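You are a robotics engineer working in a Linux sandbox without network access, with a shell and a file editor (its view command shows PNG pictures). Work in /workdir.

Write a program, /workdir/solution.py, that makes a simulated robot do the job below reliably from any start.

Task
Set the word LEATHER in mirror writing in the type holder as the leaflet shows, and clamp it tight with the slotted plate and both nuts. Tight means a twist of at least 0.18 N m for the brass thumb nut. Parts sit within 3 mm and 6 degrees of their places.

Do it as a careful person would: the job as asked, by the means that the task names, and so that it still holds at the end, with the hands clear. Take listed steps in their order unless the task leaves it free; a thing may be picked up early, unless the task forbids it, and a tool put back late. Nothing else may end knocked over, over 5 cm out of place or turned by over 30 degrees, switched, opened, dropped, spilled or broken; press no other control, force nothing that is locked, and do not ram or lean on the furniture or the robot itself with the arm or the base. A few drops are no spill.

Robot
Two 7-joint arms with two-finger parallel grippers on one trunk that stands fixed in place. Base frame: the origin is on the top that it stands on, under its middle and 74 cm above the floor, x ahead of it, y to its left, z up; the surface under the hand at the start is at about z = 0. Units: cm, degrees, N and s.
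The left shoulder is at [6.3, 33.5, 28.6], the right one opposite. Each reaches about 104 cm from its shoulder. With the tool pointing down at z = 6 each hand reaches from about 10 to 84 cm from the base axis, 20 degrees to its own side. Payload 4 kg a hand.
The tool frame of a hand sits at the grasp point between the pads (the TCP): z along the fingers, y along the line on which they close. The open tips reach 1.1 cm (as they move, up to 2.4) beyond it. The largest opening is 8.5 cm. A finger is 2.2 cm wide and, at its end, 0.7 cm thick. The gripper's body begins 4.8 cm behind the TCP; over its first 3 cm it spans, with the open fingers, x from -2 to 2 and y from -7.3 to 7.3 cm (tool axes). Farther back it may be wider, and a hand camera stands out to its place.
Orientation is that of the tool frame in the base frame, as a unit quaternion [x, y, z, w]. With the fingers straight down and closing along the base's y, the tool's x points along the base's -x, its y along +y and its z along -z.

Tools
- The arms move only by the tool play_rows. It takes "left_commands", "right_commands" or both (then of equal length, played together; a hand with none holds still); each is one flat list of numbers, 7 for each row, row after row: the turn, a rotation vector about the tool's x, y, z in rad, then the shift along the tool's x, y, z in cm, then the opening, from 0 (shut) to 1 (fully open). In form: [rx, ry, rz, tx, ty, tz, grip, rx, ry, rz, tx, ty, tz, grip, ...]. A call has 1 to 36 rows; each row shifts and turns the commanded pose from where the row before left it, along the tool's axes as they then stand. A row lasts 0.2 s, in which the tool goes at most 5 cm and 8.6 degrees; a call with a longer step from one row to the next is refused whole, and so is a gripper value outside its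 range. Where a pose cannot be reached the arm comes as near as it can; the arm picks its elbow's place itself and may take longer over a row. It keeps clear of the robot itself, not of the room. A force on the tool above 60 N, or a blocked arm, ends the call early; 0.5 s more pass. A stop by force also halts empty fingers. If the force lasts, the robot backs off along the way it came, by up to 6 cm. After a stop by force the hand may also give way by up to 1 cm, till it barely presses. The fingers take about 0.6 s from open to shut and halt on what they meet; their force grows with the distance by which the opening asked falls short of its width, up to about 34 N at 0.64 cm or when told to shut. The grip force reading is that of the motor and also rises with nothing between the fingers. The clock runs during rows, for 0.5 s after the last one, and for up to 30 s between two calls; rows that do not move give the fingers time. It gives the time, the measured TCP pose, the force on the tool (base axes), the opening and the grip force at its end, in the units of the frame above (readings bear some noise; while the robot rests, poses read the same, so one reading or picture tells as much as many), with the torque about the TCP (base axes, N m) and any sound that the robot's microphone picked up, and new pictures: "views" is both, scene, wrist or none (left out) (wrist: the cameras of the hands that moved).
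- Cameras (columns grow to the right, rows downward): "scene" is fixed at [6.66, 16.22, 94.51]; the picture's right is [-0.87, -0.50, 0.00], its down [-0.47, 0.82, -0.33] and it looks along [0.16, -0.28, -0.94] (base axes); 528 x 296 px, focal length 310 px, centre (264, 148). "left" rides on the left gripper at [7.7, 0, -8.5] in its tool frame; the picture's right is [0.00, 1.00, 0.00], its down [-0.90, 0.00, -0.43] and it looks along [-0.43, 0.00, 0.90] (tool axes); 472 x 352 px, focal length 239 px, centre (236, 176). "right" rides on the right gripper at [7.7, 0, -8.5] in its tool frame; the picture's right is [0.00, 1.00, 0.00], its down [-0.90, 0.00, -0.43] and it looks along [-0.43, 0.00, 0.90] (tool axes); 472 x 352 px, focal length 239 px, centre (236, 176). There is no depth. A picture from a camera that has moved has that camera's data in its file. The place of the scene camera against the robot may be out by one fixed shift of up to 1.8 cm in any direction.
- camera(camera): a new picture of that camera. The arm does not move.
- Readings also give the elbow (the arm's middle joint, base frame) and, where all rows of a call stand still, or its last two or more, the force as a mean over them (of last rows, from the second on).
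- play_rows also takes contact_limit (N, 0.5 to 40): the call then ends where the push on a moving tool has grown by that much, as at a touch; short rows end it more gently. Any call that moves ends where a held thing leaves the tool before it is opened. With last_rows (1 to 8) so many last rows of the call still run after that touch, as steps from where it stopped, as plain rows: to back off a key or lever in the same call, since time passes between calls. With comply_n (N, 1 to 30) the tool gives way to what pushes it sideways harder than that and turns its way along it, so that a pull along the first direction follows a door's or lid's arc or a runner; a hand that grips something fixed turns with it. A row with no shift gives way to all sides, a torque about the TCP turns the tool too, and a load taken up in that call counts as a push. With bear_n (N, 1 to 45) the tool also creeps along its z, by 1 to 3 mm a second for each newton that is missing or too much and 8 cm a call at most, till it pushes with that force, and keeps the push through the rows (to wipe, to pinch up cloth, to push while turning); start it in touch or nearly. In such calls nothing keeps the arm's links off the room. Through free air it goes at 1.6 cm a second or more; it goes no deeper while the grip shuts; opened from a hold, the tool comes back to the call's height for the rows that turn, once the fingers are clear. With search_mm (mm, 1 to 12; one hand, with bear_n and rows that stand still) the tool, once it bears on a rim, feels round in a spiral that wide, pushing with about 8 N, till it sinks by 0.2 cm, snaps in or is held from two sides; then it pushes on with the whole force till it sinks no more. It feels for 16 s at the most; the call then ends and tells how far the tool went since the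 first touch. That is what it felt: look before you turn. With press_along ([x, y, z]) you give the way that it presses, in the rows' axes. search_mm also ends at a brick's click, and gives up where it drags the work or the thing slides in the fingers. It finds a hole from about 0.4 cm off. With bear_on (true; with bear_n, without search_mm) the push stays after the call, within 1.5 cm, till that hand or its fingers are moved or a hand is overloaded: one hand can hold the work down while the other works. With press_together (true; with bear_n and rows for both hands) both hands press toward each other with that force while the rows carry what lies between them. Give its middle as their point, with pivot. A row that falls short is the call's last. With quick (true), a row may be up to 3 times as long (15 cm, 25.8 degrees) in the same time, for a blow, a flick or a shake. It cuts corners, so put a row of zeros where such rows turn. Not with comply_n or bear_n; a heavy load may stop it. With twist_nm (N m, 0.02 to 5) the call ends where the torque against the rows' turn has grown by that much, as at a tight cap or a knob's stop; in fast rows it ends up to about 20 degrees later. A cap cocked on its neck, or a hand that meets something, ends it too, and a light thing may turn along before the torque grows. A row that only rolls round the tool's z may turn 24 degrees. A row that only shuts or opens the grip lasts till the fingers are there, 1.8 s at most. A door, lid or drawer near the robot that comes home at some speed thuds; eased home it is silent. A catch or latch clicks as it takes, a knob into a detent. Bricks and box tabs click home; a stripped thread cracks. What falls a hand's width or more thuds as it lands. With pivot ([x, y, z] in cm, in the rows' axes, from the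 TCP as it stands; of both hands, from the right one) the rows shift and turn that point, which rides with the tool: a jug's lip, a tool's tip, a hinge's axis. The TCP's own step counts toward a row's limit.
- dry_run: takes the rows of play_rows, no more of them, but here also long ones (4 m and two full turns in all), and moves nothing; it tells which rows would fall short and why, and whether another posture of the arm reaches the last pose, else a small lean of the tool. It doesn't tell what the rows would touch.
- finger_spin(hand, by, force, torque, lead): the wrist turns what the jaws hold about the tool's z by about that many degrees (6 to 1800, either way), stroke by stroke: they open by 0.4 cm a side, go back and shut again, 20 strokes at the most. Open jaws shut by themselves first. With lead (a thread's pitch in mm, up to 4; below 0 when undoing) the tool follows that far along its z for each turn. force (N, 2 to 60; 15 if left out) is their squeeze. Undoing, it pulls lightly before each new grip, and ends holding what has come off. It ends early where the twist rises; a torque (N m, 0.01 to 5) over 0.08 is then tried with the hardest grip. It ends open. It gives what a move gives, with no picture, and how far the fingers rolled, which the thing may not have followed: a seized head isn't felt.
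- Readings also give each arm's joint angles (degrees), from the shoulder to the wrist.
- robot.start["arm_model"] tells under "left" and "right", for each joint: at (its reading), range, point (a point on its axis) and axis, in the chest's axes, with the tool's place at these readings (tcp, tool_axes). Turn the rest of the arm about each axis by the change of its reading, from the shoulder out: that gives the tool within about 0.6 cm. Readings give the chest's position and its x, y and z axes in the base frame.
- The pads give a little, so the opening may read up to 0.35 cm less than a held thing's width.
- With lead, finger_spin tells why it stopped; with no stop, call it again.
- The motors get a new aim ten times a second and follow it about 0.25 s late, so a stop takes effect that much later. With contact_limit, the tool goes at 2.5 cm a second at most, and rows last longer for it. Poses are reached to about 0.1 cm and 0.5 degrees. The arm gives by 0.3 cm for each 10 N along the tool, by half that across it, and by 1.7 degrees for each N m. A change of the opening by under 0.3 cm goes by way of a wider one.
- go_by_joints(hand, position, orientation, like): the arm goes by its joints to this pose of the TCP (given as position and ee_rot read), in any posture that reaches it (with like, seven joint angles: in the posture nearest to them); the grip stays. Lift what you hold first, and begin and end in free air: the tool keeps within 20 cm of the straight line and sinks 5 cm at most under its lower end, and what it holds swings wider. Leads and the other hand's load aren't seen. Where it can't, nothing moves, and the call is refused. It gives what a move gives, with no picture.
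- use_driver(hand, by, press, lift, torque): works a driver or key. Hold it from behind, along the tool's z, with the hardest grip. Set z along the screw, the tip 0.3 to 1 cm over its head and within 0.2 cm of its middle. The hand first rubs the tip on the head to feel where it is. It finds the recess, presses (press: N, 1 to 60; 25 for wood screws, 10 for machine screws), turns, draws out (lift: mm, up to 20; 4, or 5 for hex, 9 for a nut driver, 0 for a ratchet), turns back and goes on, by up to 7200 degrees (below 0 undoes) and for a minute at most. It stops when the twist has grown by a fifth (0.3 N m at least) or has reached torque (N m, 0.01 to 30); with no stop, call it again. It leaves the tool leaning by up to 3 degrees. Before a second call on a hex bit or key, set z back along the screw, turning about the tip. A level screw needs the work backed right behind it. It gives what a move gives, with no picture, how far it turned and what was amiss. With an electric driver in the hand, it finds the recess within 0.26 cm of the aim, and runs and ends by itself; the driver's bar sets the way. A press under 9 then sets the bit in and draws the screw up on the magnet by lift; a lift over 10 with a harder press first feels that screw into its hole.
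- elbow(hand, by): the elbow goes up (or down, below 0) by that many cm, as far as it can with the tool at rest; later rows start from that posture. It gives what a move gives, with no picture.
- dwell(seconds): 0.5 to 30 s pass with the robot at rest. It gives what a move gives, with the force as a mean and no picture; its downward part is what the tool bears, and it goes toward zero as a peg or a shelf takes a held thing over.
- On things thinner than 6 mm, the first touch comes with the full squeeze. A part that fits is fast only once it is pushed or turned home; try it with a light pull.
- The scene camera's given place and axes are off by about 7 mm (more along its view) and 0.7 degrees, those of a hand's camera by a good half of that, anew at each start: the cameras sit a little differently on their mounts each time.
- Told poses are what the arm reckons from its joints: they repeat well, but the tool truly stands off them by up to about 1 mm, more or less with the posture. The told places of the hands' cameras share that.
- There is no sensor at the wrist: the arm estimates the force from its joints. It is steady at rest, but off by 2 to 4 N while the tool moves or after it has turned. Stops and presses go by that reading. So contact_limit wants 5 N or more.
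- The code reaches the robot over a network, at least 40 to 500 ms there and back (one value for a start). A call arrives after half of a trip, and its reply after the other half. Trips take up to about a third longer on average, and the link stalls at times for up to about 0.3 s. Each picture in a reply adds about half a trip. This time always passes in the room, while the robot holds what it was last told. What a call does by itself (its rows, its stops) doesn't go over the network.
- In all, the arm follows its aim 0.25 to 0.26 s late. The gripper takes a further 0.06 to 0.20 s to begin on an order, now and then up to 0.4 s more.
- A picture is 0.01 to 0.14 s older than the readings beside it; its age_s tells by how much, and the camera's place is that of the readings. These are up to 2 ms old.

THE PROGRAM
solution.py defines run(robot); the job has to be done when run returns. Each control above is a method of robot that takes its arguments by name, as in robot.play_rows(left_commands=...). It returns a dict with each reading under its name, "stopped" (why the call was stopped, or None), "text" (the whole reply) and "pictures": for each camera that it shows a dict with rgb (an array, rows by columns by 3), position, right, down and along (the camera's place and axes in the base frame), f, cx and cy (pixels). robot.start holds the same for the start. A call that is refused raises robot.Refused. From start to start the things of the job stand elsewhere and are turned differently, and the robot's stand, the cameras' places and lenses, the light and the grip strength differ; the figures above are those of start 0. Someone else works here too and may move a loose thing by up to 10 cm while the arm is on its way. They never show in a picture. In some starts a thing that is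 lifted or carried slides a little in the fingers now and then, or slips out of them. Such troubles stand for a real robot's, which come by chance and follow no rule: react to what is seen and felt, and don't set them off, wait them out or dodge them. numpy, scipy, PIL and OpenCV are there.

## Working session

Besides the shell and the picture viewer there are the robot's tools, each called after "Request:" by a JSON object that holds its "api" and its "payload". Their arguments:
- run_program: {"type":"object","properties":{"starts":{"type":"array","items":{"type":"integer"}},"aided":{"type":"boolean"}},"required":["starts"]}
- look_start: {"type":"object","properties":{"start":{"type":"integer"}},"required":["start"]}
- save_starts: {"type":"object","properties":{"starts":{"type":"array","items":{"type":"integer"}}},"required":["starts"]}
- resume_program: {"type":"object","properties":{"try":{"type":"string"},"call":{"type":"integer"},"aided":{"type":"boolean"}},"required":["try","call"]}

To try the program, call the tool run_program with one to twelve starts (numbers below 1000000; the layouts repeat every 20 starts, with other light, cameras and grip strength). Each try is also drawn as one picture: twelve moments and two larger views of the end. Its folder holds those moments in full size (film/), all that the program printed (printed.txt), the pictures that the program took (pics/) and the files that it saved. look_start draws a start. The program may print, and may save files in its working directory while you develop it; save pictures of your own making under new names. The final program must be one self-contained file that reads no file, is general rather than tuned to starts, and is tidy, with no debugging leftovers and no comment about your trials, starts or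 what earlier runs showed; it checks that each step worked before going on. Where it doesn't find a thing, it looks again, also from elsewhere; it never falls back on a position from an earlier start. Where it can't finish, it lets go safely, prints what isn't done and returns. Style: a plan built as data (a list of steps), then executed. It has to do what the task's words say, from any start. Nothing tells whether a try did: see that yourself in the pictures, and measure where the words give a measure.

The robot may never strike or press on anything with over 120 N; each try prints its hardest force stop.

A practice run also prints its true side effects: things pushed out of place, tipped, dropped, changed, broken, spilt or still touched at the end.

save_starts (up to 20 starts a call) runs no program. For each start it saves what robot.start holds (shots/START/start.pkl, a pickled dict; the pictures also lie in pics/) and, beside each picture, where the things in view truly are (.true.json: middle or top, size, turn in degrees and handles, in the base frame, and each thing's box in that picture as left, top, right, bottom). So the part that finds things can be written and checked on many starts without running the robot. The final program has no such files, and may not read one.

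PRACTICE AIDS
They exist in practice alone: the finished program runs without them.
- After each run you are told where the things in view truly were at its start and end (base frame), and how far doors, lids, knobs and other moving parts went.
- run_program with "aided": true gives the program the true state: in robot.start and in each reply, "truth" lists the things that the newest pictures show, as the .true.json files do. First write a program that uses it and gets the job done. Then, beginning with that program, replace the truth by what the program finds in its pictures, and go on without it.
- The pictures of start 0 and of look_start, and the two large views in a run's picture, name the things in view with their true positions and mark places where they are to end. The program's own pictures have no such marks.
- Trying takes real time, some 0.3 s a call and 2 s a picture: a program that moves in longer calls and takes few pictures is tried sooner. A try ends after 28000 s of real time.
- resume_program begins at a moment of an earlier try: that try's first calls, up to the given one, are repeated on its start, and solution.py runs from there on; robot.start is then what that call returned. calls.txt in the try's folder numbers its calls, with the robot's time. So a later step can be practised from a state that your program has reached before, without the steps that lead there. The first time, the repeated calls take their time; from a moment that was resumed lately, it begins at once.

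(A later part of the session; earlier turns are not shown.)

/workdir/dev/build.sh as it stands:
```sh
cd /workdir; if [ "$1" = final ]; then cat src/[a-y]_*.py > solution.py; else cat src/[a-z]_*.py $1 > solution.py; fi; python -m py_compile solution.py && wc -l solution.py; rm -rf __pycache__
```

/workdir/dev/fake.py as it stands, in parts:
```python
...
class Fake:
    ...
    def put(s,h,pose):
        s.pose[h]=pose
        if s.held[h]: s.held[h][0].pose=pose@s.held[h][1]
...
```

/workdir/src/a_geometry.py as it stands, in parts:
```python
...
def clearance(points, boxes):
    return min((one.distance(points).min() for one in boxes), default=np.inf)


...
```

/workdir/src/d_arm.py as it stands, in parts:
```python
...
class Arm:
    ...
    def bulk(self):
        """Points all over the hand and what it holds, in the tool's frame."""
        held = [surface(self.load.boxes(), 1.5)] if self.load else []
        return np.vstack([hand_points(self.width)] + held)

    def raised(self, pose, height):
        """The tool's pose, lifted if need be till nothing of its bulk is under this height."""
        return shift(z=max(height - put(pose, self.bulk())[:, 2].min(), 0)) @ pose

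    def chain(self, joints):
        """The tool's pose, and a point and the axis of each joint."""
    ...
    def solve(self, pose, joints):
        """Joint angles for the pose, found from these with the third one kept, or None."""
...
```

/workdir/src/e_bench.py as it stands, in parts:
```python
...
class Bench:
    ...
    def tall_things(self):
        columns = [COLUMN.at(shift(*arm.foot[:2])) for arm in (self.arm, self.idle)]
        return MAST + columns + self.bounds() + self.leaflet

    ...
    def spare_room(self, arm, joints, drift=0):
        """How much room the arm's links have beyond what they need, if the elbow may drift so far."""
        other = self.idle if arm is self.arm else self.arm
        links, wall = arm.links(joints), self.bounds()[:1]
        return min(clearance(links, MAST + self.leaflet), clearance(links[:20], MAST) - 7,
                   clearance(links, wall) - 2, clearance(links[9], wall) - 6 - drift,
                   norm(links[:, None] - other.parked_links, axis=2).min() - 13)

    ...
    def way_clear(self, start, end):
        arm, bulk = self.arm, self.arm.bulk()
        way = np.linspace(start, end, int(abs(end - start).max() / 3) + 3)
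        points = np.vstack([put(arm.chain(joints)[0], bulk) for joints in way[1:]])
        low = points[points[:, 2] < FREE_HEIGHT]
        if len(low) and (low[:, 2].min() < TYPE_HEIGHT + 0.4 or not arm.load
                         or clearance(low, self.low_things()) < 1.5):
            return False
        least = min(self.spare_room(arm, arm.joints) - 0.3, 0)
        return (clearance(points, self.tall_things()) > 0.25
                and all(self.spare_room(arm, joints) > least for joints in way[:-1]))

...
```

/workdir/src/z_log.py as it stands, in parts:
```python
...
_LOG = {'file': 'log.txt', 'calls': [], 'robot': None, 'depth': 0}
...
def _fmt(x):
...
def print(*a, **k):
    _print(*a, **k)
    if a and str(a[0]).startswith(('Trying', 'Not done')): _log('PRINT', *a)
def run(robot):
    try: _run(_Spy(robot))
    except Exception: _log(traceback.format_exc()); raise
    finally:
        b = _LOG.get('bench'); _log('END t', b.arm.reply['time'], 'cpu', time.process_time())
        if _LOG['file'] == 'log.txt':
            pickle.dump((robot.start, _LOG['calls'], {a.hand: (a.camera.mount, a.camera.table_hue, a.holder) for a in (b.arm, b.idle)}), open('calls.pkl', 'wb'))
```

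```bash
cd /workdir; cat src/c_vision.py
```

```text
# --------------------------------------------------------------------------------- vision

class Camera:
    """What is learnt about a hand camera: how it sits on its mount, and the table's hue in it."""

    def __init__(self, picture, tool):
        self.seat = CAMERA @ shift(z=put(inv(tool @ CAMERA), picture["position"])[2])
        self.mount = np.eye(4)
        self.table_hue = None


def sample(image, pixels):
    shape = pixels.shape[:-1]
    table = pixels.reshape(shape[0], -1, 2).astype(np.float32)
    return cv2.remap(image, table, None, cv2.INTER_LINEAR).reshape(shape + image.shape[2:])


def fill(image, pixels, value):
    hull = cv2.convexHull(np.round(np.clip(pixels, -20000, 20000) * 16).astype(np.int32))
    cv2.fillConvexPoly(image, hull, value, shift=4)


class View:
    """A hand camera's picture. Hue is the pair log(R/G), log(G/B), which shade does not alter."""

    def __init__(self, picture, camera, opening):
        axes = np.c_[picture["right"], picture["down"], picture["along"]]
        self.told = shift(*picture["position"]) @ turn(*angles(axes))
        self.tool = self.told @ inv(camera.seat)
        self.camera, self.focal = camera, picture["f"]
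        self.centre = np.array([picture["cx"], picture["cy"]]) - 0.5
        self.rgb = picture["rgb"].astype(np.float32)
        self.light = self.rgb[..., :2].mean(2)
        self.clear = np.pad(np.ones_like(self.light[3:-3, 3:-3]), 3)
        self.blank(self.clear, [one.at(self.tool) for one in finger_boxes(opening)], 0.12)
        logs = np.log(cv2.GaussianBlur(self.rgb, (0, 0), 0.7) + 8)
        self.hue = logs[..., :2] - logs[..., 1:]
        self.usual_hue = np.median(self.hue[self.light > np.median(self.light)], axis=0)

    @property
    def pose(self):
        return self.told @ self.camera.mount

    @property
    def eye(self):
        return self.pose[:3, 3]

    def tint(self):
        """The hue against the table's."""
        table = self.usual_hue if self.camera.table_hue is None else self.camera.table_hue
        return (self.hue - table) * self.clear[..., None]

    @cached_property
    def brass(self):
        """From 0 to 1: brass is yellower than wood and stronger in colour than the table."""
        red, yellow = np.moveaxis(self.tint(), 2, 0)
        sure = np.minimum((yellow - 1.4 * red - 0.02) / 0.1, (yellow - 0.08) / 0.2)
        return np.clip(np.minimum(sure, (self.light - 12) / 10), 0, 1)

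    @cached_property
    def bare_table(self):
        tint = cv2.blur(self.tint(), (3, 3))
        return (abs(tint).max(2) < 0.05) * self.clear

    def pixels(self, local):
        return local[..., :2] / np.maximum(local[..., 2:], 0.1) * self.focal + self.centre

    def project(self, points):
        return self.pixels(put(inv(self.pose), points))

    def rays(self, pixels):
        rays = np.c_[(pixels - self.centre) / self.focal, np.ones(len(pixels))] @ self.pose[:3, :3].T
        return rays / norm(rays, axis=1, keepdims=True)

    def at(self, image, points):
        return sample(image, self.project(points))

    def blank(self, image, boxes, margin):
        """Wipe the boxes out of one of this view's images."""
        for one in boxes:
            local = put(inv(self.pose), surface([Box(one.pose, one.half + margin)], 5))
            if (local[:, 2] > 1).any():
                fill(image, self.pixels(local[local[:, 2] > 1]), 0)

    def without(self, boxes):
        """This view with nothing to be looked for where the boxes show."""
        view = copy(self)
        view.clear = self.clear.copy()
        view.blank(view.clear, boxes, 0.15)
        return view

    def shows(self, point, size=1.0):
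        return self.at(self.clear, point + SIGNS * size).min() > 0.99


def hunt(view, image, patterns, step, centre, radius, yaws):
    """Correlate level patterns with the picture round a point.

    Gives (score, pose, name) for each pattern at each yaw, the best first.
    """
    margin = max(max(pattern.shape) for pattern in patterns.values()) * step / 2
    points = grid(radius + margin, radius + margin, step)
    size, poses = len(points), [flat(*centre, yaw) for yaw in yaws]
    stack = np.vstack([sample(image, view.pixels(put(inv(view.pose) @ p, points))) for p in poses])
    stack += np.random.default_rng(0).normal(0, 0.05 * stack.std() + 1e-3, stack.shape)
    found = []
    for name, pattern in patterns.items():
        scores = cv2.matchTemplate(stack, pattern.astype(np.float32), cv2.TM_CCOEFF_NORMED)
        y, x = ((np.arange(size - n + 1) + (n - size) / 2) * step for n in pattern.shape[:2])
        for index, pose in enumerate(poses):
            score = np.where(np.hypot(x, y[:, None]) > radius, -1, scores[index * size:][:len(y)])
            row, column = np.unravel_index(score.argmax(), score.shape)
            found.append((score[row, column], pose @ shift(x[column], y[row]), name))
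    return sorted(found, key=itemgetter(0), reverse=True)


def find_edges(image, pixels, normals, reach, least):
    """How far along each normal the nearest clear edge lies, and whether there is one."""
    steps = np.arange(-reach - 1, reach + 1.01, 0.25)
    along = np.array([[-1], [0], [1]]) * (normals[:, ::-1] * (1, -1))[:, None, None]
    profile = sample(image, pixels[:, None, None] + along
                     + steps[:, None, None] * normals[:, None, None]).mean(2)
    slope, steps = norm(profile[:, 4:] - profile[:, :-4], axis=2), steps[2:-2]
    peaks = np.pad(slope[:, 1:-1] >= np.maximum(slope[:, 2:], slope[:, :-2]), ((0, 0), (1, 1)))
    worth = np.minimum(slope, 4 * least + 0.2 * slope) * np.exp(-0.5 * (steps / reach) ** 2)
    best = (worth * peaks).argmax(1)
    top = slope[np.arange(len(best)), best]
    weight = np.maximum(slope - 0.4 * top[:, None], 0) * (abs(steps - steps[best, None]) < 1.01)
    return weight @ steps / (weight.sum(1) + 1e-9), (best > 0) & (top > least)


def fit_outline(views, outline, pose, doubt, reaches=(6, 4, 3, 2, 1.5), mount_doubt=1e-6):
    """Pull an outline on to the pictures' edges: by hue from afar, by brightness at the last.

    Gives the pose and the share of the outline that lies on edges. With a mount_doubt, the
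    camera's place on its mount is corrected along with the pose.
    """
    doubt, state = np.r_[doubt, [mount_doubt] * 6], np.zeros(12)

    def seen(view, state):
        return inv(view.pose @ nudge(state[6:])) @ pose @ nudge(state)

    for reach in reaches:
        slopes, misses, total = [], [], 0
        for view in views:
            now = seen(view, state)
            edges = outline(inv(now)[:3, 3])
            edges = edges[sample(view.clear, view.pixels(put(now, edges[:, :3]))) > 0.99]
            if not len(edges):
                continue
            points = edges[:, :3]
            pixels = view.pixels(put(now, points))
            along = view.pixels(put(now, points + 0.01 * edges[:, 3:])) - pixels + 1e-9
            normals = along[:, ::-1] * (-1, 1) / norm(along, axis=1, keepdims=True)
            image, least = (view.hue, 0.025) if reach > 2.5 else (view.rgb, 8)
            miss, good = find_edges(image, pixels, normals, reach, least)
            moved = [view.pixels(put(seen(view, state + step), points)) for step in np.eye(12) / 1e3]
            slopes += list(1e3 * ((moved - pixels) * normals).sum(2).T[good])
            misses += list(miss[good])
            total += len(edges)
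        if len(misses) < 20:
            return pose, 0.0
        slopes, misses, change = np.array(slopes), np.array(misses), np.zeros(12)
        for scale in (1, 0.7, 0.5, 0.35, 0.25, 0.25):
            weighted = slopes.T / (1 + ((slopes @ change - misses) / (scale * reach)) ** 2) ** 2
            change = np.linalg.solve(weighted @ slopes + np.diag(doubt ** -2.0),
                                     weighted @ misses - state / doubt ** 2)
        state += change
    views[0].camera.mount = views[0].camera.mount @ nudge(state[6:])
    return pose @ nudge(state), (abs(slopes @ change - misses) < 0.8).sum() / total


def glyph_misfit(view, letter, top):
    """A function of the face's pose: what its glyph, unevenly lit, leaves unexplained there."""
    half, eye = np.array([FONT[letter][0] / 2, 0.9, 1]), put(inv(top), view.eye)
    slant, blur = -RELIEF * eye * (1, 1, 0) / max(eye[2], 1), 0.8 * norm(eye) / view.focal
    points = grid(*half[:2] + 0.1, 0.06).reshape(-1, 3)
    points = points[(abs(points + slant) < half - 0.04).all(1) | (ink(letter, points, 0.1) > 0.8)]
    bright = ink(letter, points, blur)
    bright = (bright + np.maximum(bright, ink(letter, points + 0.75 * slant, blur))) / 2
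    basis = np.c_[np.ones(len(points)), bright, bright[:, None] * points[:, :2]]
    solver = np.linalg.solve(basis.T @ basis + np.diag([0, 0, 0.02, 0.02]) * len(points), basis.T)

    def misfit(pose):
        light = np.sqrt(view.at(view.light, put(pose, points)))
        light = (light - light.mean()) / (norm(light - light.mean()) + 1e-6)
        gains = solver @ light
        return light - basis @ gains if gains[1] > 0.01 else np.ones(len(light)) / np.sqrt(len(light))

    return misfit


def fit_glyph(views, letter, pose, doubt):
    """Lay a type's glyph on to the pictures. Gives the pose and the poorest correlation."""
    top, doubt, state = pose @ shift(z=TYPE_HEIGHT), np.array(doubt, float), np.zeros(6)
    misfits = [glyph_misfit(view, letter, top) for view in views]

    def misses(state):
        return 40 * np.hstack([misfit(top @ nudge(state)) for misfit in misfits])

    for _ in range(10):
        slopes = np.array([(misses(state + step) - misses(state - step)) / (2 * step.max())
                           for step in np.diag([0.02, 0.02, 0.02, 1.5, 1.5, 1.5])])
        state -= np.linalg.solve(slopes @ slopes.T + np.diag(doubt ** -2),
                                 slopes @ misses(state) + state / doubt ** 2)
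    top = top @ nudge(state)
    worst = max(norm(misfit(top)) for misfit in misfits)
    return top @ shift(z=-TYPE_HEIGHT), np.sqrt(max(1 - worst ** 2, 0))


def hunt_tops(view, kinds, top, radius, yaws):
    halves = {kind: (0.85, 0.85) if kind == NUT else (FONT[kind][0] / 2 - 0.03, 0.85) for kind in kinds}
    patterns = {kind: ink(kind, grid(*half, 0.1), 0.1) for kind, half in halves.items()}
    return hunt(view, np.sqrt(view.light), patterns, 0.1, top, radius, yaws)


def brass_match(view, centre, fixtures=()):
    """A function of a part: the share of the brass round this point that its shape explains.

    What glares, or is hidden by one of the fixtures, counts neither way.
    """
    reach = int(3.2 * view.focal / put(inv(view.pose), centre)[2])
    middle = view.project(centre)
    patch = middle + grid(reach, reach, 0.5)[..., :2]
    clear = sample(view.clear, patch) * (sample(view.rgb, patch)[..., 0] < 250)
    rays = view.rays(patch.reshape(-1, 2))
    level = view.eye + rays * (centre[2] + 0.3 - view.eye[2]) / np.minimum(rays[:, 2:], -0.01)
    for one in fixtures:
        clear *= (one.entry(view.eye, level) > 1).reshape(clear.shape)
    brass = sample(view.brass, patch) * clear
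    total = (brass ** 2).sum() + 0.05 * brass.size

    def match(part):
        shape = np.zeros_like(brass)
        corners = [2 * (view.project(one.corners()) - middle + reach) for one in part.boxes()]
        for pixels in corners:
            fill(shape, pixels, 1)
        if part.kind in FONT and (view.eye - part.pose[:3, 3]) @ part.pose[:3, 2] > TYPE_HEIGHT:
            fill(shape, corners[0][1::2], 0.3)
        return 1 - cv2.norm(brass, shape * clear) ** 2 / total

    return match


def read_type(view, top, radius):
    """The standing type whose glyph lies near this point, or None if no reading stands out."""
    def differ(a, b):
        return a.kind != b.kind or abs(wrap(heading(a.pose) - heading(b.pose), PERIOD[a.kind])) > 35

    tried, readings, outline = [], [], brass_match(view, top)
    for score, pose, letter in hunt_tops(view, FONT, top, radius, range(0, 360, 10)):
        guess = Part(letter, pose @ shift(z=-TYPE_HEIGHT))
        if score > 0.55 and len(tried) < 8 and all(differ(guess, other) for other in tried):
            tried.append(guess)
            pose, match = fit_glyph([view], letter, guess.pose, (0.3, 0.3, 0.1, 0.01, 0.01, 10))
            part = Part(letter, pose, norm(view.eye - top))
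            readings.append((match + 0.5 * outline(part), match, part))
    if not readings:
        return None
    worth, match, part = max(readings, key=itemgetter(0))
    rival = max((reading[0] for reading in readings if differ(reading[2], part)), default=0)
    return part if match > 0.9 and worth > rival + 0.04 else None


def read_nut(view, top, radius):
    """The flat nut whose bore lies near this point, or None."""
    score, pose, _ = hunt_tops(view, [NUT], top, radius, [0])[0]
    if score < 0.75:
        return None
    upright, overturned = (fit_outline([view], nut_outline, pose @ way, (0.3, 0.3, 0.2, 0.01, 0.01, 0.01),
                                       (2.5, 2, 1.5)) for way in (shift(z=-NUT_HEIGHT), DOWN))
    pose, share = overturned if overturned[1] > max(upright[1] + 0.1, 0.75) else upright
    return Part(NUT, pose, norm(view.eye - top)) if share > 0.5 else None


def refit(views, part, doubt, tries, lenience=0.0):
    """The part's pose as the pictures show it, starting from each of some shifts, or None."""
    fits = []
    for offset in tries:
        pose = shift(*offset) @ part.pose
        if part.kind == PLATE:
            fits.append(fit_outline(views, plate_outline, pose, doubt, (2.5, 2.5, 2, 1.5)))
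        elif part.kind == NUT:
            fits.append(fit_outline(views, nut_outline, pose, (*doubt[:5], 0.01), (4, 2.5, 2, 1.5)))
        else:
            fits.append(fit_glyph(views, part.kind, pose, doubt))
    least, pull = {PLATE: (0.55, 0.15), NUT: (0.45, 0.1)}.get(part.kind, (0.82, 0.02))
    pose, match = max(fits, key=lambda fit: fit[1] - pull * norm((fit[0] - part.pose)[:3, 3]))
    return pose if match > least - lenience else None


def brass_spots(view, known=(), height=1.2):
    """Where the picture shows brass besides the known boxes: points at about a part's height."""
    brass = (view.brass > 0.5).astype(np.uint8)
    joined = cv2.morphologyEx(brass, cv2.MORPH_CLOSE, np.ones((5, 5)))
    view.blank(joined, known, 0.35)
    _, _, stats, middles = cv2.connectedComponentsWithStats(joined)
    spots = []
    for area, ray in zip(stats[1:, cv2.CC_STAT_AREA], view.rays(middles[1:])):
        if ray[2] < -0.55:
            distance = (height - view.eye[2]) / ray[2]
            if area * (distance * (ray @ view.pose[:3, 2]) / view.focal) ** 2 > 0.8:
                spots.append(view.eye + distance * ray)
    return spots


def climb(worth, part, sizes):
    """Shift and turn a part about its middle, in steps of these sizes, while its worth grows."""
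    best = worth(part)
    for size in sizes:
        for step in np.vstack([np.eye(6), -np.eye(6)]) * size * (1, 1, 1, 30, 30, 30):
            moved = Part(part.kind, shift(*part.middle) @ nudge(step) @ shift(*-part.middle) @ part.pose)
            value = worth(moved)
            if value > best:
                best, part = value, moved
    return best, part


def fit_fallen(views, centre, kinds, fixtures):
    """The type or nut, in any attitude, that explains the brass round this point, or None."""
    matches = [brass_match(view, centre, fixtures) for view in views]

    def worth(part):
        sunk = max(-0.1 - part.corners()[:, 2].min(), 0)
        return np.mean([match(part) for match in matches]) - 0.1 * sunk

    def centred(kind, pose, point):
        return Part(kind, shift(*point - Part(kind, pose).middle) @ pose)

    letters = sorted(set(kinds) & set(FONT))
    attitudes = [("T", pose) for pose in (turn(), turn(y=90), turn(x=98), turn(y=180)) if letters]
    attitudes += [(NUT, turn()), (NUT, turn(y=90))]
    fits = []
    for kind, attitude in attitudes:
        guesses = [centred(kind, turn(z=yaw) @ attitude, centre) for yaw in range(0, 360, 15)]
        best = np.argmax([worth(guess) for guess in guesses])
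        fits += [climb(worth, guesses[index], (0.3, 0.2, 0.1)) for index in (best, best - 12)]
    fits = [climb(worth, centred(kind, part.pose, part.middle), (0.1, 0.1, 0.05, 0.05))
            for _, part in sorted(fits, key=itemgetter(0))[-3:]
            for kind in ([NUT] if part.kind == NUT else letters)]
    value, part = max(fits, key=itemgetter(0))
    return Part(part.kind, part.pose, 0.0, True) if value > 0.6 else None


def paint(points, *layers):
    """A picture of boxes from above: each layer is a box and its tint."""
    image = np.zeros(points.shape[:2] + (2,))
    for one, tint in layers:
        image[one.distance(points + (0, 0, one.pose[2, 3])) < 0] = tint
    return cv2.GaussianBlur(image, (0, 0), 0.7)


STEEL_TINT, RED_TINT, WOOD_TINT = (-0.08, -0.2), (0.3, -0.1), (0.3, 0.3)


def hunt_shape(view, layers, height, yaws, centre=None, radius=45, hide=()):
    """Where a large flat shape best fits the picture's tints: (score, pose of its top)."""
    tint = np.clip(cv2.GaussianBlur(view.tint(), (0, 0), 1), -0.3, 0.3)
    view.blank(tint, hide, 0)
    centre = view.tool[:2, 3] if centre is None else centre[:2]
    pattern = paint(grid(*np.max([one.half[:2] for one, _ in layers], axis=0) + 2, 0.4), *layers)
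    return hunt(view, tint, {None: pattern}, 0.4, (*centre, height), radius, yaws)[0][:2]


def find_holder(view):
    layers = [(one, STEEL_TINT) for one in HOLDER] + [(RED_BAR, RED_TINT)]
    score, pose = hunt_shape(view, layers, 1.5, range(0, 360, 6))
    pose, share = fit_outline([view], holder_outline, pose @ shift(z=-1.5), (1, 1, 0.5, 0.3, 0.3, 4))
    return flat(*pose[:2, 3], 0, heading(pose)) if score > 0.6 and share > 0.6 else None


def find_board(view, centre):
    score, pose = hunt_shape(view, [(BOARD, WOOD_TINT)], 1, range(0, 180, 4), centre, 25)
    pose, share = fit_outline([view], lambda eye: silhouette([BOARD], eye), pose @ shift(z=-1),
                              (1, 1, 0.05, 0.1, 0.1, 4))
    return BOARD.at(pose) if score > 0.6 and share > 0.6 else None


def find_plate(view, hide, centre=None, radius=45):
    layers = [(solids(PLATE)[0], STEEL_TINT), (box(*SLOT, 1), (0.1, 0.1))]
    hide = list(hide)
    for _ in range(2):
        score, pose = hunt_shape(view, layers, 1.5, range(0, 180, 4), centre, radius, hide)
        if score < 0.4:
            break
        fitted, share = fit_outline([view], plate_outline, pose @ shift(z=-PLATE_HEIGHT),
                                    (1, 1, 0.7, 0.5, 0.5, 4), (10, 6, 4, 3, 2, 1.5))
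        if share > 0.7 and -0.7 < fitted[2, 3] < 4:
            return Part(PLATE, fitted, norm(view.eye - fitted[:3, 3]))
        hide.append(solids(PLATE)[0].at(pose))
    return None


def find_sloping_plate(views, centre, known):
    """The plate near this point that covers the steel which the known boxes do not, or None.

    Poses, as x, y, z, yaw, slope and roll, are drawn at random and bred from the best ones.
    """
    face = grid(9.8, 1.6, 0.53).reshape(-1, 3) + (0, 0, PLATE_HEIGHT / 2)
    face = face[(abs(face[:, :2]) > np.add(SLOT, 0.2)).any(1)]
    rim = plate_outline(np.array([0, 0, 30.0]))[::2, :3]
    images = []
    for view in views:
        steel = np.clip((-0.075 - view.tint()[..., 1]) / 0.04, -1, view.without(known).clear)
        edge = np.hypot(*np.gradient(cv2.GaussianBlur(np.log(view.light + 8), (0, 0), 1.5)))
        images.append((cv2.blur(steel * view.clear, (5, 5)), np.minimum(edge * 12, 1) * view.clear))

    def poses(states):
        poses = np.tile(np.eye(4), (len(states), 1, 1))
        poses[:, :3, :3] = Rotation.from_euler("ZYX", states[:, 3:], degrees=True).as_matrix()
        poses[:, :3, 3] = states[:, :3]
        return poses

    def worth(states):
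        total = 0
        for view, (steel, edge) in zip(views, images):
            local = inv(view.pose) @ poses(states)
            axes, places = local[:, :3, :3].transpose(0, 2, 1), local[:, :3, 3]
            steel, edge = (sample(image, view.pixels(points @ axes + places[:, None])).mean(1)
                           for image, points in ((steel, face), (edge, rim)))
            size = abs((axes[:, 2] * places).sum(1)) / (view.eye[2] - states[:, 2].clip(0, 6))
            total += size * steel + edge / 2
        return total - abs(states[:, 2] - states[:, 2].clip(0, 5.5))

    chance, spread, fits = np.random.default_rng(0), np.array([11, 11, 2, 90, 15, 50]), []
    for _ in range(6):
        states = (*centre[:2], 2.5, 0, 0, 0) + chance.uniform(-1, 1, (4000, 6)) * spread
        for scale in np.geomspace(1, 0.06, 16):
            best = states[np.argsort(-worth(states))[:30]]
            steps = chance.normal(0, scale, (20, 30, 6)) * (1, 1, 0.7, 7, 5, 14)
            states = np.vstack([best, *(best + steps)])
        fits.append(fit_outline(views, plate_outline, poses(best)[0], (0.5, 0.5, 0.5, 10, 4, 4),
                                (2.5, 2.5, 2.5, 2, 1.5)))
    pose, share = max(fits, key=itemgetter(1))
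    return Part(PLATE, levelled(pose), 0.0) if share > 0.55 else None


def meeting(eyes, rays):
    """The point nearest to all rays, and its largest distance from one."""
    across = np.array([np.eye(3) - np.outer(ray, ray) for ray in rays])
    point = np.linalg.lstsq(across.sum(0), np.einsum("nij,nj->i", across, eyes), rcond=None)[0]
    return point, max(norm(a @ (point - eye)) for a, eye in zip(across, eyes))


def find_leaflet(views):
    """The leaning leaflet as a list of one box, if its print shows in several pictures."""
    sift, marks, points = cv2.SIFT_create(contrastThreshold=0.02), [], []
    for view in views:
        keys, looks = sift.detectAndCompute(view.light.astype(np.uint8), view.clear.astype(np.uint8))
        if len(keys) > 1:
            marks.append((view.eye, view.rays(np.array([key.pt for key in keys])), looks))
    for (eye_a, rays_a, looks_a), (eye_b, rays_b, looks_b) in combinations(marks, 2):
        for best, second in cv2.BFMatcher().knnMatch(looks_a, looks_b, k=2):
            a, b = rays_a[best.queryIdx], rays_b[best.trainIdx]
            if best.distance < 0.8 * second.distance and a @ b < 0.99:
                point, miss = meeting([eye_a, eye_b], [a, b])
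                if miss < 0.15 and 3.5 < point[2] < 30:
                    points.append(point)
    if len(points) < 20:
        return []
    points, chance, on_sheet = np.array(points), np.random.default_rng(0), []
    for _ in range(500):
        a, b, c = chance.choice(points, 3, replace=False)
        normal = np.cross(b - a, c - a)
        near = points[abs((points - a) @ normal) < 0.3 * norm(normal)]
        if abs(normal[2]) < 0.8 * norm(normal) and len(near) > len(on_sheet):
            on_sheet = near
    if len(on_sheet) < 20:
        return []
    middle = on_sheet.mean(0)
    normal = np.linalg.svd(on_sheet - middle, full_matrices=False)[2][2]
    normal *= np.sign(normal @ (views[0].eye - middle))
    level = np.cross((0, 0, 1), normal) / norm(normal[:2])
    up = np.cross(normal, level)
    pose = shift(*middle - up * middle[2] / up[2])
    pose[:3, :3] = np.c_[level, up, normal]
    ends, tables = [], [view.bare_table for view in views]
    for way, start in zip((-1, 1), np.percentile((on_sheet - middle) @ level, (5, 95))):
        x = start + way * np.arange(0, 40, 0.5)
        probes = put(pose, [[(a, height, 0) for height in (1, 2, 3, 4)] for a in x])
        beyond = np.any([view.at(t, probes).min(1) > 0.9 for view, t in zip(views, tables)], axis=0)
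        ends.append(x[beyond.argmax() if beyond.any() else -1])
    return [box(ends, (0, 31), (-3, 0.3)).at(pose)]
```

```bash
cd /workdir/dev; (timeout 570 python fake.py "range(1,10)" "[('drop','plate')]" > /tmp/fa.txt 2>&1 &) ; timeout 570 python fake.py "range(10,19)" "[('drop','plate')]" > /tmp/fb.txt 2>&1; sleep 3; cat /tmp/fa.txt /tmp/fb.txt | uniq -c | cut -c1-150 | grep -v "slipped out"; grep -h "EVENT" /tmp/fake{1..18}.txt
```

```text
      1 == 1
      5 Trying to lay on the slotted plate: there is no way to take hold of the plate
      1 Not done: lay on the slotted plate; start the right nut; start the left nut; tighten the left nut; tighten the right nut; try the left nut aga
      1 sim 544 real 49 calls 326 pics 96 grabs 9 hits 0
      1 == 2
      2 Trying to lay on the slotted plate: the fingers did not close on the plate
      1 Trying to lay on the slotted plate: the R does not sit right
      1 LEATHER is set and clamped.
      1 sim 1240 real 60 calls 578 pics 152 grabs 18 hits 1
      1 == 3
      1 LEATHER is set and clamped.
      1 sim 1003 real 43 calls 453 pics 118 grabs 13 hits 1
      1 == 4
      1 LEATHER is set and clamped.
      1 sim 1042 real 45 calls 456 pics 120 grabs 13 hits 2
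      1 == 5
      1 LEATHER is set and clamped.
      1 sim 991 real 36 calls 422 pics 113 grabs 11 hits 1
      1 == 6
      5 Trying to lay on the slotted plate: there is no way to take hold of the plate
      1 Not done: lay on the slotted plate; start the right nut; start the left nut; tighten the left nut; tighten the right nut; try the left nut aga
      1 sim 565 real 47 calls 313 pics 94 grabs 9 hits 0
      1 == 7
      1 LEATHER is set and clamped.
      1 sim 1088 real 48 calls 471 pics 125 grabs 13 hits 2
      1 == 8
      1 LEATHER is set and clamped.
      1 sim 1057 real 44 calls 463 pics 119 grabs 13 hits 2
      1 == 9
      1 LEATHER is set and clamped.
      1 sim 1030 real 45 calls 461 pics 119 grabs 13 hits 1
      1 == 10
      1 LEATHER is set and clamped.
      1 sim 1040 real 39 calls 433 pics 117 grabs 11 hits 1
      1 == 11
      2 Trying to lay on the slotted plate: the fingers did not close on the plate
      1 LEATHER is set and clamped.
      1 sim 1089 real 50 calls 489 pics 129 grabs 15 hits 2
      1 == 12
      1 Trying to set the H type: the fingers did not close on the H
      1 LEATHER is set and clamped.
      1 sim 1184 real 50 calls 543 pics 133 grabs 17 hits 1
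      1 == 13
      1 LEATHER is set and clamped.
      1 sim 1043 real 44 calls 445 pics 118 grabs 12 hits 2
      1 == 14
      1 LEATHER is set and clamped.
      1 sim 1018 real 41 calls 440 pics 116 grabs 12 hits 1
      1 == 15
      2 Trying to lay on the slotted plate: the fingers did not close on the plate
      1 LEATHER is set and clamped.
      1 sim 1102 real 50 calls 484 pics 128 grabs 14 hits 1
      1 == 16
      1 LEATHER is set and clamped.
      1 sim 1091 real 43 calls 451 pics 118 grabs 12 hits 2
      1 == 17
      5 Trying to lay on the slotted plate: there is no way to take hold of the plate
      1 Not done: lay on the slotted plate; start the right nut; start the left nut; tighten the left nut; tighten the right nut; try the left nut aga
      1 sim 609 real 46 calls 329 pics 100 grabs 9 hits 0
      1 == 18
      1 Trying to set the R type: the left arm has no clear way
      2 Trying to lay on the slotted plate: the fingers did not close on the plate
      1 LEATHER is set and clamped.
      1 sim 1298 real 63 calls 562 pics 140 grabs 17 hits 1
281  EVENT plate<31.08 5.83 3.94 y81.3 t47.5> -0.18 1.06
285  EVENT plate<31.37 4.78 3.63 y-66.6 t39.5> -0.10 -0.81
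256  EVENT plate<32.04 12.54 2.91 y-60.8 t32.6> -0.06 -0.63
259  EVENT plate<34.15 6.96 1.50 y-35.0 t4.5> -0.04 0.07
251  EVENT plate<24.55 17.20 1.80 y9.9> -0.00 -0.00
268  EVENT plate<24.34 1.94 3.95 y77.9 t42.7> 0.09 -0.92
257  EVENT plate<23.31 12.11 3.57 y47.5 t9.9> -0.17 0.05
267  EVENT plate<33.15 15.36 1.79 y-35.7 t27.0> 0.08 -0.50
263  EVENT plate<28.03 22.22 0.92 y50.6 t5.3> 0.09 -0.00
262  EVENT plate<38.81 20.28 1.80 y8.4> -0.00 -0.00
261  EVENT plate<29.61 9.50 4.07 y70.2 t23.8> 0.05 -0.44
343  EVENT plate<34.42 17.69 1.45 y-35.6 t4.1> -0.03 0.06
249  EVENT plate<30.23 14.84 3.19 y42.6 t29.9> -0.02 -0.58
270  EVENT plate<39.06 25.64 1.80 y-4.8> -0.00 -0.00
254  EVENT plate<30.62 5.92 4.11 y87.6 t35.0> -0.11 0.69
255  EVENT plate<30.13 15.24 2.56 y26.1 t38.3> 0.10 -0.78
284  EVENT plate<17.95 14.89 1.88 y38.2 t24.7> 0.10 -0.45
326  EVENT plate<20.66 5.71 4.09 y88.9 t35.2> -0.09 0.70
```

```bash
cd /workdir/dev; (timeout 570 python fake.py "[3,7,13,17]" "[('drop',2),('drop',5),('drop','nut')]" > /tmp/fa.txt 2>&1 &) ; timeout 570 python fake.py "[4,8,14,19]" "[('drop',3),('move',1),('drop',7)]" > /tmp/fb.txt 2>&1; sleep 20; cat /tmp/fa.txt /tmp/fb.txt | uniq -c | cut -c1-150 | grep -v "slipped out"; cd ..; sh dev/build.sh
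```

```text
      1 == 3
      1 LEATHER is set and clamped.
      1 sim 1188 real 84 calls 555 pics 142 grabs 17 hits 2
      1 == 7
      5 Trying to set the E type: the left arm has no clear way
      5 Trying to take the hands clear: the left arm has no clear way
      1 Not done: set the E type; set the R type; proofread the word; lay on the slotted plate; start the right nut; start the left nut; tighten the l
      1 sim 516 real 38 calls 296 pics 82 grabs 10 hits 0
      1 == 13
      1 LEATHER is set and clamped.
      1 sim 1297 real 53 calls 581 pics 156 grabs 17 hits 2
      1 == 17
      1 LEATHER is set and clamped.
      1 sim 1352 real 55 calls 595 pics 151 grabs 18 hits 1
      1 == 4
      1 Trying to set the L type: the L is no longer where it was
      1 LEATHER is set and clamped.
      1 sim 1258 real 59 calls 586 pics 154 grabs 17 hits 1
      1 == 8
      1 Trying to set the L type: the L is no longer where it was
      1 LEATHER is set and clamped.
      1 sim 1270 real 49 calls 579 pics 150 grabs 17 hits 1
      1 == 14
      1 Trying to set the L type: the L is no longer where it was
      1 LEATHER is set and clamped.
      1 sim 1303 real 56 calls 594 pics 153 grabs 17 hits 1
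      1 == 19
      1 LEATHER is set and clamped.
      1 sim 1369 real 67 calls 659 pics 168 grabs 20 hits 1
1959 solution.py
```

```bash
cd /workdir/dev; grep -v "settled\|holder \[" /tmp/fake7.txt | tail -42 | cut -c1-230
```

```text
221 plan_move  H<37.41 -11.81 0.00 y-54.0> Seat(H -1.31) -> [left Grasp(<-0.45 0.00 3.57 y180.0v> w1.8 o3.4 c0.85) <-1.31 0.00 1.60 y0.0> True] (0.1s)
221 > pick  H<37.41 -11.81 0.00 y-54.0> Grasp(<-0.45 0.00 3.57 y180.0v> w1.8 o3.4 c0.85)
228 load V227 H<-0.44 -0.00 3.57 y-180.0v> at <37.35 -11.75 -0.01 y-54.0> moved 0.01
229 > insert  Seat(H -1.31) <-1.31 0.00 1.60 y0.0>
229  route  [37.1, -11.4, 5.6] [20.0, 6.6, 5.2] -> [[29.0, -11.5, 0.0]] (0.1s)
234  load V233 H<-0.45 -0.00 3.58 y-180.0v> at <20.00 6.09 5.46 y-90.0> moved 0.01
236  play_rows {'contact_limit': 6} [20.0, 6.3, 5.2] [0.0, 0.0, 0.0] 1.80 [the force on the tool changed]
244 examine  H<20.00 5.83 1.60 y-90.0> -> H<20.00 5.79 1.55 y-90.1> (0.4s)
244 in_seat  Seat(H -1.31) [V241 V243] -> H<-1.27 0.00 1.56 y-0.0> (0.1s)
244 STEP set the E type t 426
254  fit_fallen [V245 V247 V249 V251 V253] [39.1, 10.3, 1.8] [E R plate nut nut]  -> E<39.08 10.24 2.76 y-138.0 t1.5v> (0.6s)
254 examine  ?<39.02 10.02 0.00 y0.0> -> E<39.08 10.24 2.76 y-138.0 t1.5v> (1.9s)
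254 plan_move  E<39.08 10.24 2.76 y-138.0 t1.5v> Seat(E -2.77) -> [left Grasp(<0.00 0.00 -1.08 y90.0> w1.3 o2.9 c0.88) <32.03 -13.53 2.73 y-98.0 t1.5v> False] (0.9s)
254 > pick  E<39.08 10.24 2.76 y-138.0 t1.5v> Grasp(<0.00 0.00 -1.08 y90.0> w1.3 o2.9 c0.88)
261 > set_down  <32.03 -13.53 2.73 y-98.0 t1.5v>
261  route  [39.1, 10.2, 5.8] [32.0, -13.6, 3.8] -> [[37.0, -3.5, 0.0]] (0.1s)
265  play_rows {'contact_limit': 6} [32.0, -13.6, 3.9] [0.0, 0.0, 0.0] 1.35 [the force on the tool changed]
282  fit_fallen [V271 V273 V275 V277 V279 V281] [32.0, -13.5, 1.7] [E R plate nut nut]  -> E<32.00 -13.52 2.72 y-97.5v> (0.8s)
282 examine  E<32.03 -13.53 2.73 y-98.0 t1.5v> -> E<32.00 -13.52 2.72 y-97.5v> (2.6s)
282 plan_move  E<32.00 -13.52 2.72 y-97.5v> Seat(E -2.77) -> [left Grasp(<0.00 -1.42 -0.46 y90.0 t35.0> w1.3 o2.9 c1.40) <20.40 -13.85 1.27 y-77.5 t98.0> False] (2.4s)
282 > pick  E<32.00 -13.52 2.72 y-97.5v> Grasp(<0.00 -1.42 -0.46 y90.0 t35.0> w1.3 o2.9 c1.40)
289 > set_down  <20.40 -13.85 1.27 y-77.5 t98.0>
289  route  [33.4, -13.7, 5.2] [20.2, -13.9, 2.7] -> [] (0.1s)
293  play_rows {'contact_limit': 6} [20.2, -13.9, 2.7] [0.0, 0.0, 0.0] 1.31 [the force on the tool changed]
296  TROUBLE examine the left arm has no clear way (0.5s)
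296 PRINT Trying to set the E type: the left arm has no clear way
296  TROUBLE examine the left arm has no clear way (0.6s)
296 PRINT Trying to set the E type: the left arm has no clear way
296  TROUBLE examine the left arm has no clear way (0.5s)
296 PRINT Trying to set the E type: the left arm has no clear way
296  TROUBLE examine the left arm has no clear way (0.7s)
296 PRINT Trying to set the E type: the left arm has no clear way
296  TROUBLE examine the left arm has no clear way (0.5s)
296 PRINT Trying to set the E type: the left arm has no clear way
296 STEP take the hands clear t 516
296 PRINT Trying to take the hands clear: the left arm has no clear way
296 PRINT Trying to take the hands clear: the left arm has no clear way
296 PRINT Trying to take the hands clear: the left arm has no clear way
296 PRINT Trying to take the hands clear: the left arm has no clear way
296 PRINT Trying to take the hands clear: the left arm has no clear way
296 PRINT Not done: set the E type; set the R type; proofread the word; lay on the slotted plate; start the right nut; start the left nut; tighten the left nut; tighten the right nut; try the left nut again; see that both nuts are
296 END t 516 cpu 120.83
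```

```bash
cd /workdir/dev; cat > t30.py <<'EOF'
from fake import *
f=Fake(7,[('drop',2),('drop',5),('drop','nut')]); lib._LOG.update(file='/tmp/fakeX.txt',calls=[]); open(lib._LOG['file'],'w')
lib.REPEATS=1
lib.run(f)
b=lib._LOG['bench']; arm=b.arm
print(lib._fmt(arm.aim),arm.aim[:3,2],arm.joints,b.spare_room(arm,arm.joints))
for h in (3,6.5,9,13,20,30,40):
    s=arm.raised(arm.aim,h); q=arm.solve(s,arm.joints)
    print(h,lib._fmt(s),q, None if q is None else b.spare_room(arm,q), clearance(put(s,arm.bulk()),b.tall_things()))
    if q is not None:
        way=np.linspace(q,arm.parked,20)
        print('  ',np.array([b.spare_room(arm,j) for j in way]).round(1)); print('  ',np.array([clearance(put(arm.chain(j)[0],arm.bulk()),b.tall_things()) for j in way]).round(1)); print('  ',np.array([put(arm.chain(j)[0],arm.bulk())[:,2].min() for j in way]).round(1))
EOF
timeout 500 python t30.py 2>&1 | tail -40 | cut -c1-200
```

```text
Trying to set the E type: the E slipped out of the fingers
Trying to set the T type: the T slipped out of the fingers
Trying to set the E type: the left arm has no clear way
Trying to take the hands clear: the left arm has no clear way
Not done: set the E type; set the R type; proofread the word; lay on the slotted plate; start the right nut; start the left nut; tighten the left nut; tighten the right nut; try the left nut again; se
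<20.15 -13.91 6.23 y-167.5 t47.0v> [ 0.71  0.16 -0.68] [ 84.04  57.96 -25.    89.51  63.85  80.03  26.31] 0.11036670326124565
3 <20.15 -13.91 6.23 y-167.5 t47.0v> [ 84.04  57.96 -25.    89.51  63.85  80.03  26.31] 0.11036670326124565 5.026274835780397
   [ 0.1  1.4  0.8  2.8  6.  10.2 12.4 12.  11.2 10.6 10.3 10.3 11.3 13.3 16.  19.  22.3 24.7 24.9 24.8]
   [ 5.   4.2  3.9  4.8  7.9 10.9  9.7  8.7  7.9  7.4  7.   7.1  8.5 10.8 13.3 16.2 19.4 22.9 26.7 30.7]
   [ 3.8  5.9  8.1 10.3 12.5 14.8 17.1 19.5 22.1 24.7 27.5 30.4 33.2 36.2 39.4 42.7 46.2 49.9 53.6 57.5]
6.5 <20.15 -13.91 8.98 y-167.5 t47.0v> [ 84.04  54.86 -25.    89.49  62.13  81.33  28.86] -0.504820401657402 5.026274835780397
   [-0.5  1.4  1.3  3.   6.5 10.2 12.1 13.1 12.3 11.7 11.3 11.3 12.3 14.2 16.7 19.5 22.7 24.7 24.9 24.8]
   [ 5.   4.3  4.2  5.5  9.1 12.1 10.9  9.9  9.1  8.4  8.1  8.1  9.5 11.6 14.1 16.7 19.8 23.2 26.8 30.7]
   [ 6.5  8.5 10.5 12.5 14.5 16.6 18.8 21.1 23.5 26.  28.6 31.4 34.1 37.  40.  43.2 46.6 50.1 53.7 57.5]
9 <20.15 -13.91 11.48 y-167.5 t47.0v> [ 84.04  52.14 -25.    89.2   60.64  82.66  31.29] -0.9923161050446776 5.026274835780397
   [-1.   0.9  1.4  3.6  6.8  9.8 11.7 13.5 13.3 12.7 12.2 12.3 13.2 15.  17.3 20.  23.1 24.7 24.9 24.8]
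   [ 5.   4.5  5.1  6.9 10.5 13.2 12.  11.  10.1  9.4  9.   9.1 10.4 12.4 14.7 17.3 20.2 23.5 26.9 30.7]
   [ 9.  10.8 12.6 14.5 16.4 18.3 20.4 22.5 24.8 27.2 29.7 32.3 34.9 37.6 40.6 43.6 46.9 50.3 53.8 57.5]
13 <20.15 -13.91 15.48 y-167.5 t47.0v> [ 84.04  48.04 -25.    88.18  58.46  85.1   35.38] -1.8742968119371346 5.344451009843706
   [-1.9  0.2  1.9  4.1  7.2  9.2 11.2 13.1 14.9 14.2 13.7 13.8 14.7 16.3 18.4 20.9 23.7 24.7 24.9 24.8]
   [ 5.4  5.4  6.7  9.  12.6 15.  13.7 12.6 11.7 10.9 10.4 10.7 11.9 13.8 15.8 18.1 20.8 23.9 27.1 30.7]
   [13.  14.5 16.1 17.7 19.4 21.1 22.9 24.9 26.9 29.1 31.4 33.8 36.2 38.8 41.5 44.4 47.4 50.7 54.  57.5]
20 <20.15 -13.91 22.48 y-167.5 t47.0v> [ 84.1   41.77 -25.    84.67  55.48  90.28  42.97] -3.0376422104219647 6.548553959995174
   [-3.  -0.8  1.5  4.   6.3  8.4 10.5 12.4 14.3 16.1 16.3 16.4 17.2 18.5 20.3 22.4 24.2 24.6 24.9 24.8]
   [ 6.5  7.8  8.5 10.8 14.2 17.1 16.6 15.4 14.3 13.4 13.1 13.5 14.5 16.  17.7 19.6 22.  24.6 27.5 30.7]
   [20.  21.1 22.2 23.4 24.7 26.1 27.5 29.1 30.8 32.6 34.5 36.5 38.6 40.8 43.2 45.8 48.5 51.3 54.3 57.5]
30 <20.15 -13.91 32.48 y-167.5 t47.0v> [ 84.49  35.2  -25.    75.89  53.53  99.47  54.43] -4.271332009602297 7.269259559033948
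   [-4.3 -1.9  0.6  3.   5.3  7.5  9.6 11.7 13.6 15.5 17.2 18.8 20.3 21.5 22.6 23.5 24.1 24.6 24.9 24.8]
   [ 7.3  8.5  9.3 12.  14.  15.7 17.7 19.  18.  17.3 17.1 17.5 18.3 19.3 20.4 21.8 23.6 25.7 28.1 30.7]
   [30.  30.5 31.1 31.8 32.5 33.3 34.3 35.3 36.5 37.8 39.3 40.7 42.3 43.9 45.8 47.8 50.  52.4 54.8 57.5]
40 <20.15 -13.91 42.48 y-167.5 t47.0v> [ 85.78  32.14 -25.    61.99  55.4  110.41  67.17] -5.027836266676294 11.501586154708797
   [-5.  -2.4 -0.2  2.3  4.7  6.9  9.  11.1 13.1 15.1 16.8 18.4 19.9 21.3 22.4 23.3 24.1 24.6 24.9 24.8]
   [11.5 11.5 11.5 12.  13.1 14.8 16.7 18.8 21.  21.6 21.5 21.6 21.9 22.4 23.1 24.1 25.3 26.9 28.6 30.7]
   [40.  40.1 40.2 40.4 40.6 41.  41.4 42.  42.6 43.4 44.3 45.2 46.2 47.4 48.6 50.1 51.7 53.5 55.4 57.5]
```

```bash
cd /workdir/dev; sed -i 's/least = min(self.spare_room(arm, arm.joints) - 0.3, 0)/least = min(self.spare_room(arm, arm.joints) - 1, 0)/' ../src/e_bench.py; (timeout 570 python fake.py "[7,6,2,9,11,12,15,18]" "[('drop',2),('drop',5),('drop','nut')]" > /tmp/fa.txt 2>&1 &) ; timeout 570 python fake.py "[0,1,5,6,7,10,16,17]" "[('drop',1),('drop',6),('drop',11),('move',3)]" > /tmp/fb.txt 2>&1; sleep 5; cat /tmp/fa.txt /tmp/fb.txt | uniq -c | cut -c1-150 | grep -v "slipped out"; cd ..; sh dev/build.sh
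```

```text
      1 == 7
      1 LEATHER is set and clamped.
      1 sim 1391 real 79 calls 637 pics 163 grabs 19 hits 2
      1 == 6
      1 LEATHER is set and clamped.
      1 sim 1350 real 62 calls 625 pics 163 grabs 19 hits 2
      1 == 2
      1 LEATHER is set and clamped.
      1 sim 1362 real 94 calls 649 pics 168 grabs 20 hits 1
      1 == 9
      1 LEATHER is set and clamped.
      1 sim 1460 real 92 calls 693 pics 177 grabs 21 hits 2
      1 == 11
      1 LEATHER is set and clamped.
      1 sim 1287 real 61 calls 609 pics 156 grabs 19 hits 3
      1 == 12
      1 Trying to set the H type: the fingers did not close on the H
      1 LEATHER is set and clamped.
      1 sim 1296 real 55 calls 598 pics 152 grabs 19 hits 1
      1 == 15
      1 LEATHER is set and clamped.
      1 sim 1338 real 86 calls 617 pics 159 grabs 19 hits 2
      1 == 0
      1 Trying to set the L type: the L is no longer where it was
      1 LEATHER is set and clamped.
      1 sim 1516 real 67 calls 690 pics 183 grabs 19 hits 1
      1 == 1
      1 LEATHER is set and clamped.
      1 sim 1443 real 67 calls 685 pics 174 grabs 21 hits 2
      1 == 5
      1 Trying to set the L type: the L is no longer where it was
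      1 LEATHER is set and clamped.
      1 sim 1336 real 59 calls 601 pics 157 grabs 18 hits 3
      1 == 6
      1 LEATHER is set and clamped.
      1 sim 1505 real 77 calls 691 pics 178 grabs 21 hits 1
      1 == 7
      1 LEATHER is set and clamped.
      1 sim 1477 real 71 calls 665 pics 172 grabs 20 hits 1
      1 == 10
      1 Trying to set the L type: the L is no longer where it was
      1 LEATHER is set and clamped.
      1 sim 1354 real 64 calls 616 pics 163 grabs 18 hits 3
      1 == 16
      1 LEATHER is set and clamped.
      1 sim 1400 real 63 calls 655 pics 180 grabs 18 hits 1
      1 == 17
      1 Trying to set the E type: the E is no longer where it was
      1 Trying to set the E type: the right arm has no clear way
      1 LEATHER is set and clamped.
      1 sim 1484 real 57 calls 666 pics 168 grabs 19 hits 2
1959 solution.py
```

```bash
cd /workdir/dev; for s in 5 10 11 7; do echo == $s; grep -B2 "HAND HIT" /tmp/fake$s.txt | cut -c1-170; done
```

```text
== 5
 58 > set_down  <14.06 0.84 1.27 y35.0 t98.0>
 58  route  [19.3, -0.5, 4.7] [14.3, -1.0, 2.8] -> [] (0.1s)
 61  HAND HIT <14.26 -1.01 2.62 y-145.0 t8.0v>
--
329 > set_down  <39.28 17.10 1.27 y170.5 t98.0>
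329  route  [33.3, -13.7, 6.0] [39.5, 18.2, 2.5] -> [[30.0, -8.5, 0.0], [30.0, 3.5, 0.0]] (0.1s)
335  HAND HIT <39.46 18.19 2.35 y80.5 t47.0v>
--
457  load V456 plate<0.00 -0.00 2.34 y-0.0 t0.2v> at <25.01 -0.48 5.55 y90.0 t0.2> moved 0.00
457  holder [V456] <25.00 -0.49 -0.00 y-90.0>
459  HAND HIT <25.00 -0.53 4.36 y90.0 t0.2v>
== 10
254 > set_down  <22.00 -5.49 0.00 y120.0>
254  route  [14.8, 2.0, 4.8] [23.0, -7.1, 3.3] -> [[19.0, -3.5, 0.0]] (0.2s)
259  HAND HIT <22.95 -7.14 3.11 y-60.0 t55.0v>
--
356 > set_down  <21.97 -5.48 0.00 y-53.9>
356  route  [22.4, 24.1, 5.2] [20.6, -3.6, 3.3] -> [[19.0, 8.5, 0.0]] (0.2s)
360  HAND HIT <20.59 -3.58 3.11 y126.1 t55.0v>
--
472  load V471 plate<0.00 -0.01 2.37 y-0.0v> at <30.00 4.55 5.58 y89.9> moved 0.02
472  holder [V471] <30.00 4.49 0.00 y-90.1>
474  HAND HIT <30.01 4.44 4.34 y89.9v>
== 11
 89 > set_down  <14.85 1.36 1.27 y135.0 t98.0>
 89  route  [24.0, 8.3, 4.8] [16.0, 2.5, 2.8] -> [] (0.2s)
 92  HAND HIT <16.00 2.50 2.62 y-45.0 t8.0v>
--
417  load V416 plate<-0.03 0.00 2.32 y-0.0 t0.1v> at <30.00 4.55 5.59 y90.1 t0.1> moved 0.02
417  holder [V416] <30.00 4.50 -0.00 y-90.0>
419  HAND HIT <30.00 4.49 4.47 y90.0 t0.1v>
--
494 > set_down  <36.50 -13.48 0.67 y-178.4 t45.0>
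494  route  [34.7, -10.2, 5.4] [37.6, -13.4, 2.5] -> [] (0.3s)
497  HAND HIT <37.58 -13.45 2.37 y1.6 t45.0v>
== 7
498  load V497 plate<0.01 0.00 2.35 y0.0 t0.1v> at <20.01 4.51 5.52 y90.1 t0.1> moved 0.01
498  holder [V497] <20.00 4.52 -0.00 y-89.9>
500  HAND HIT <20.00 4.49 4.40 y90.1 t0.1v>
```

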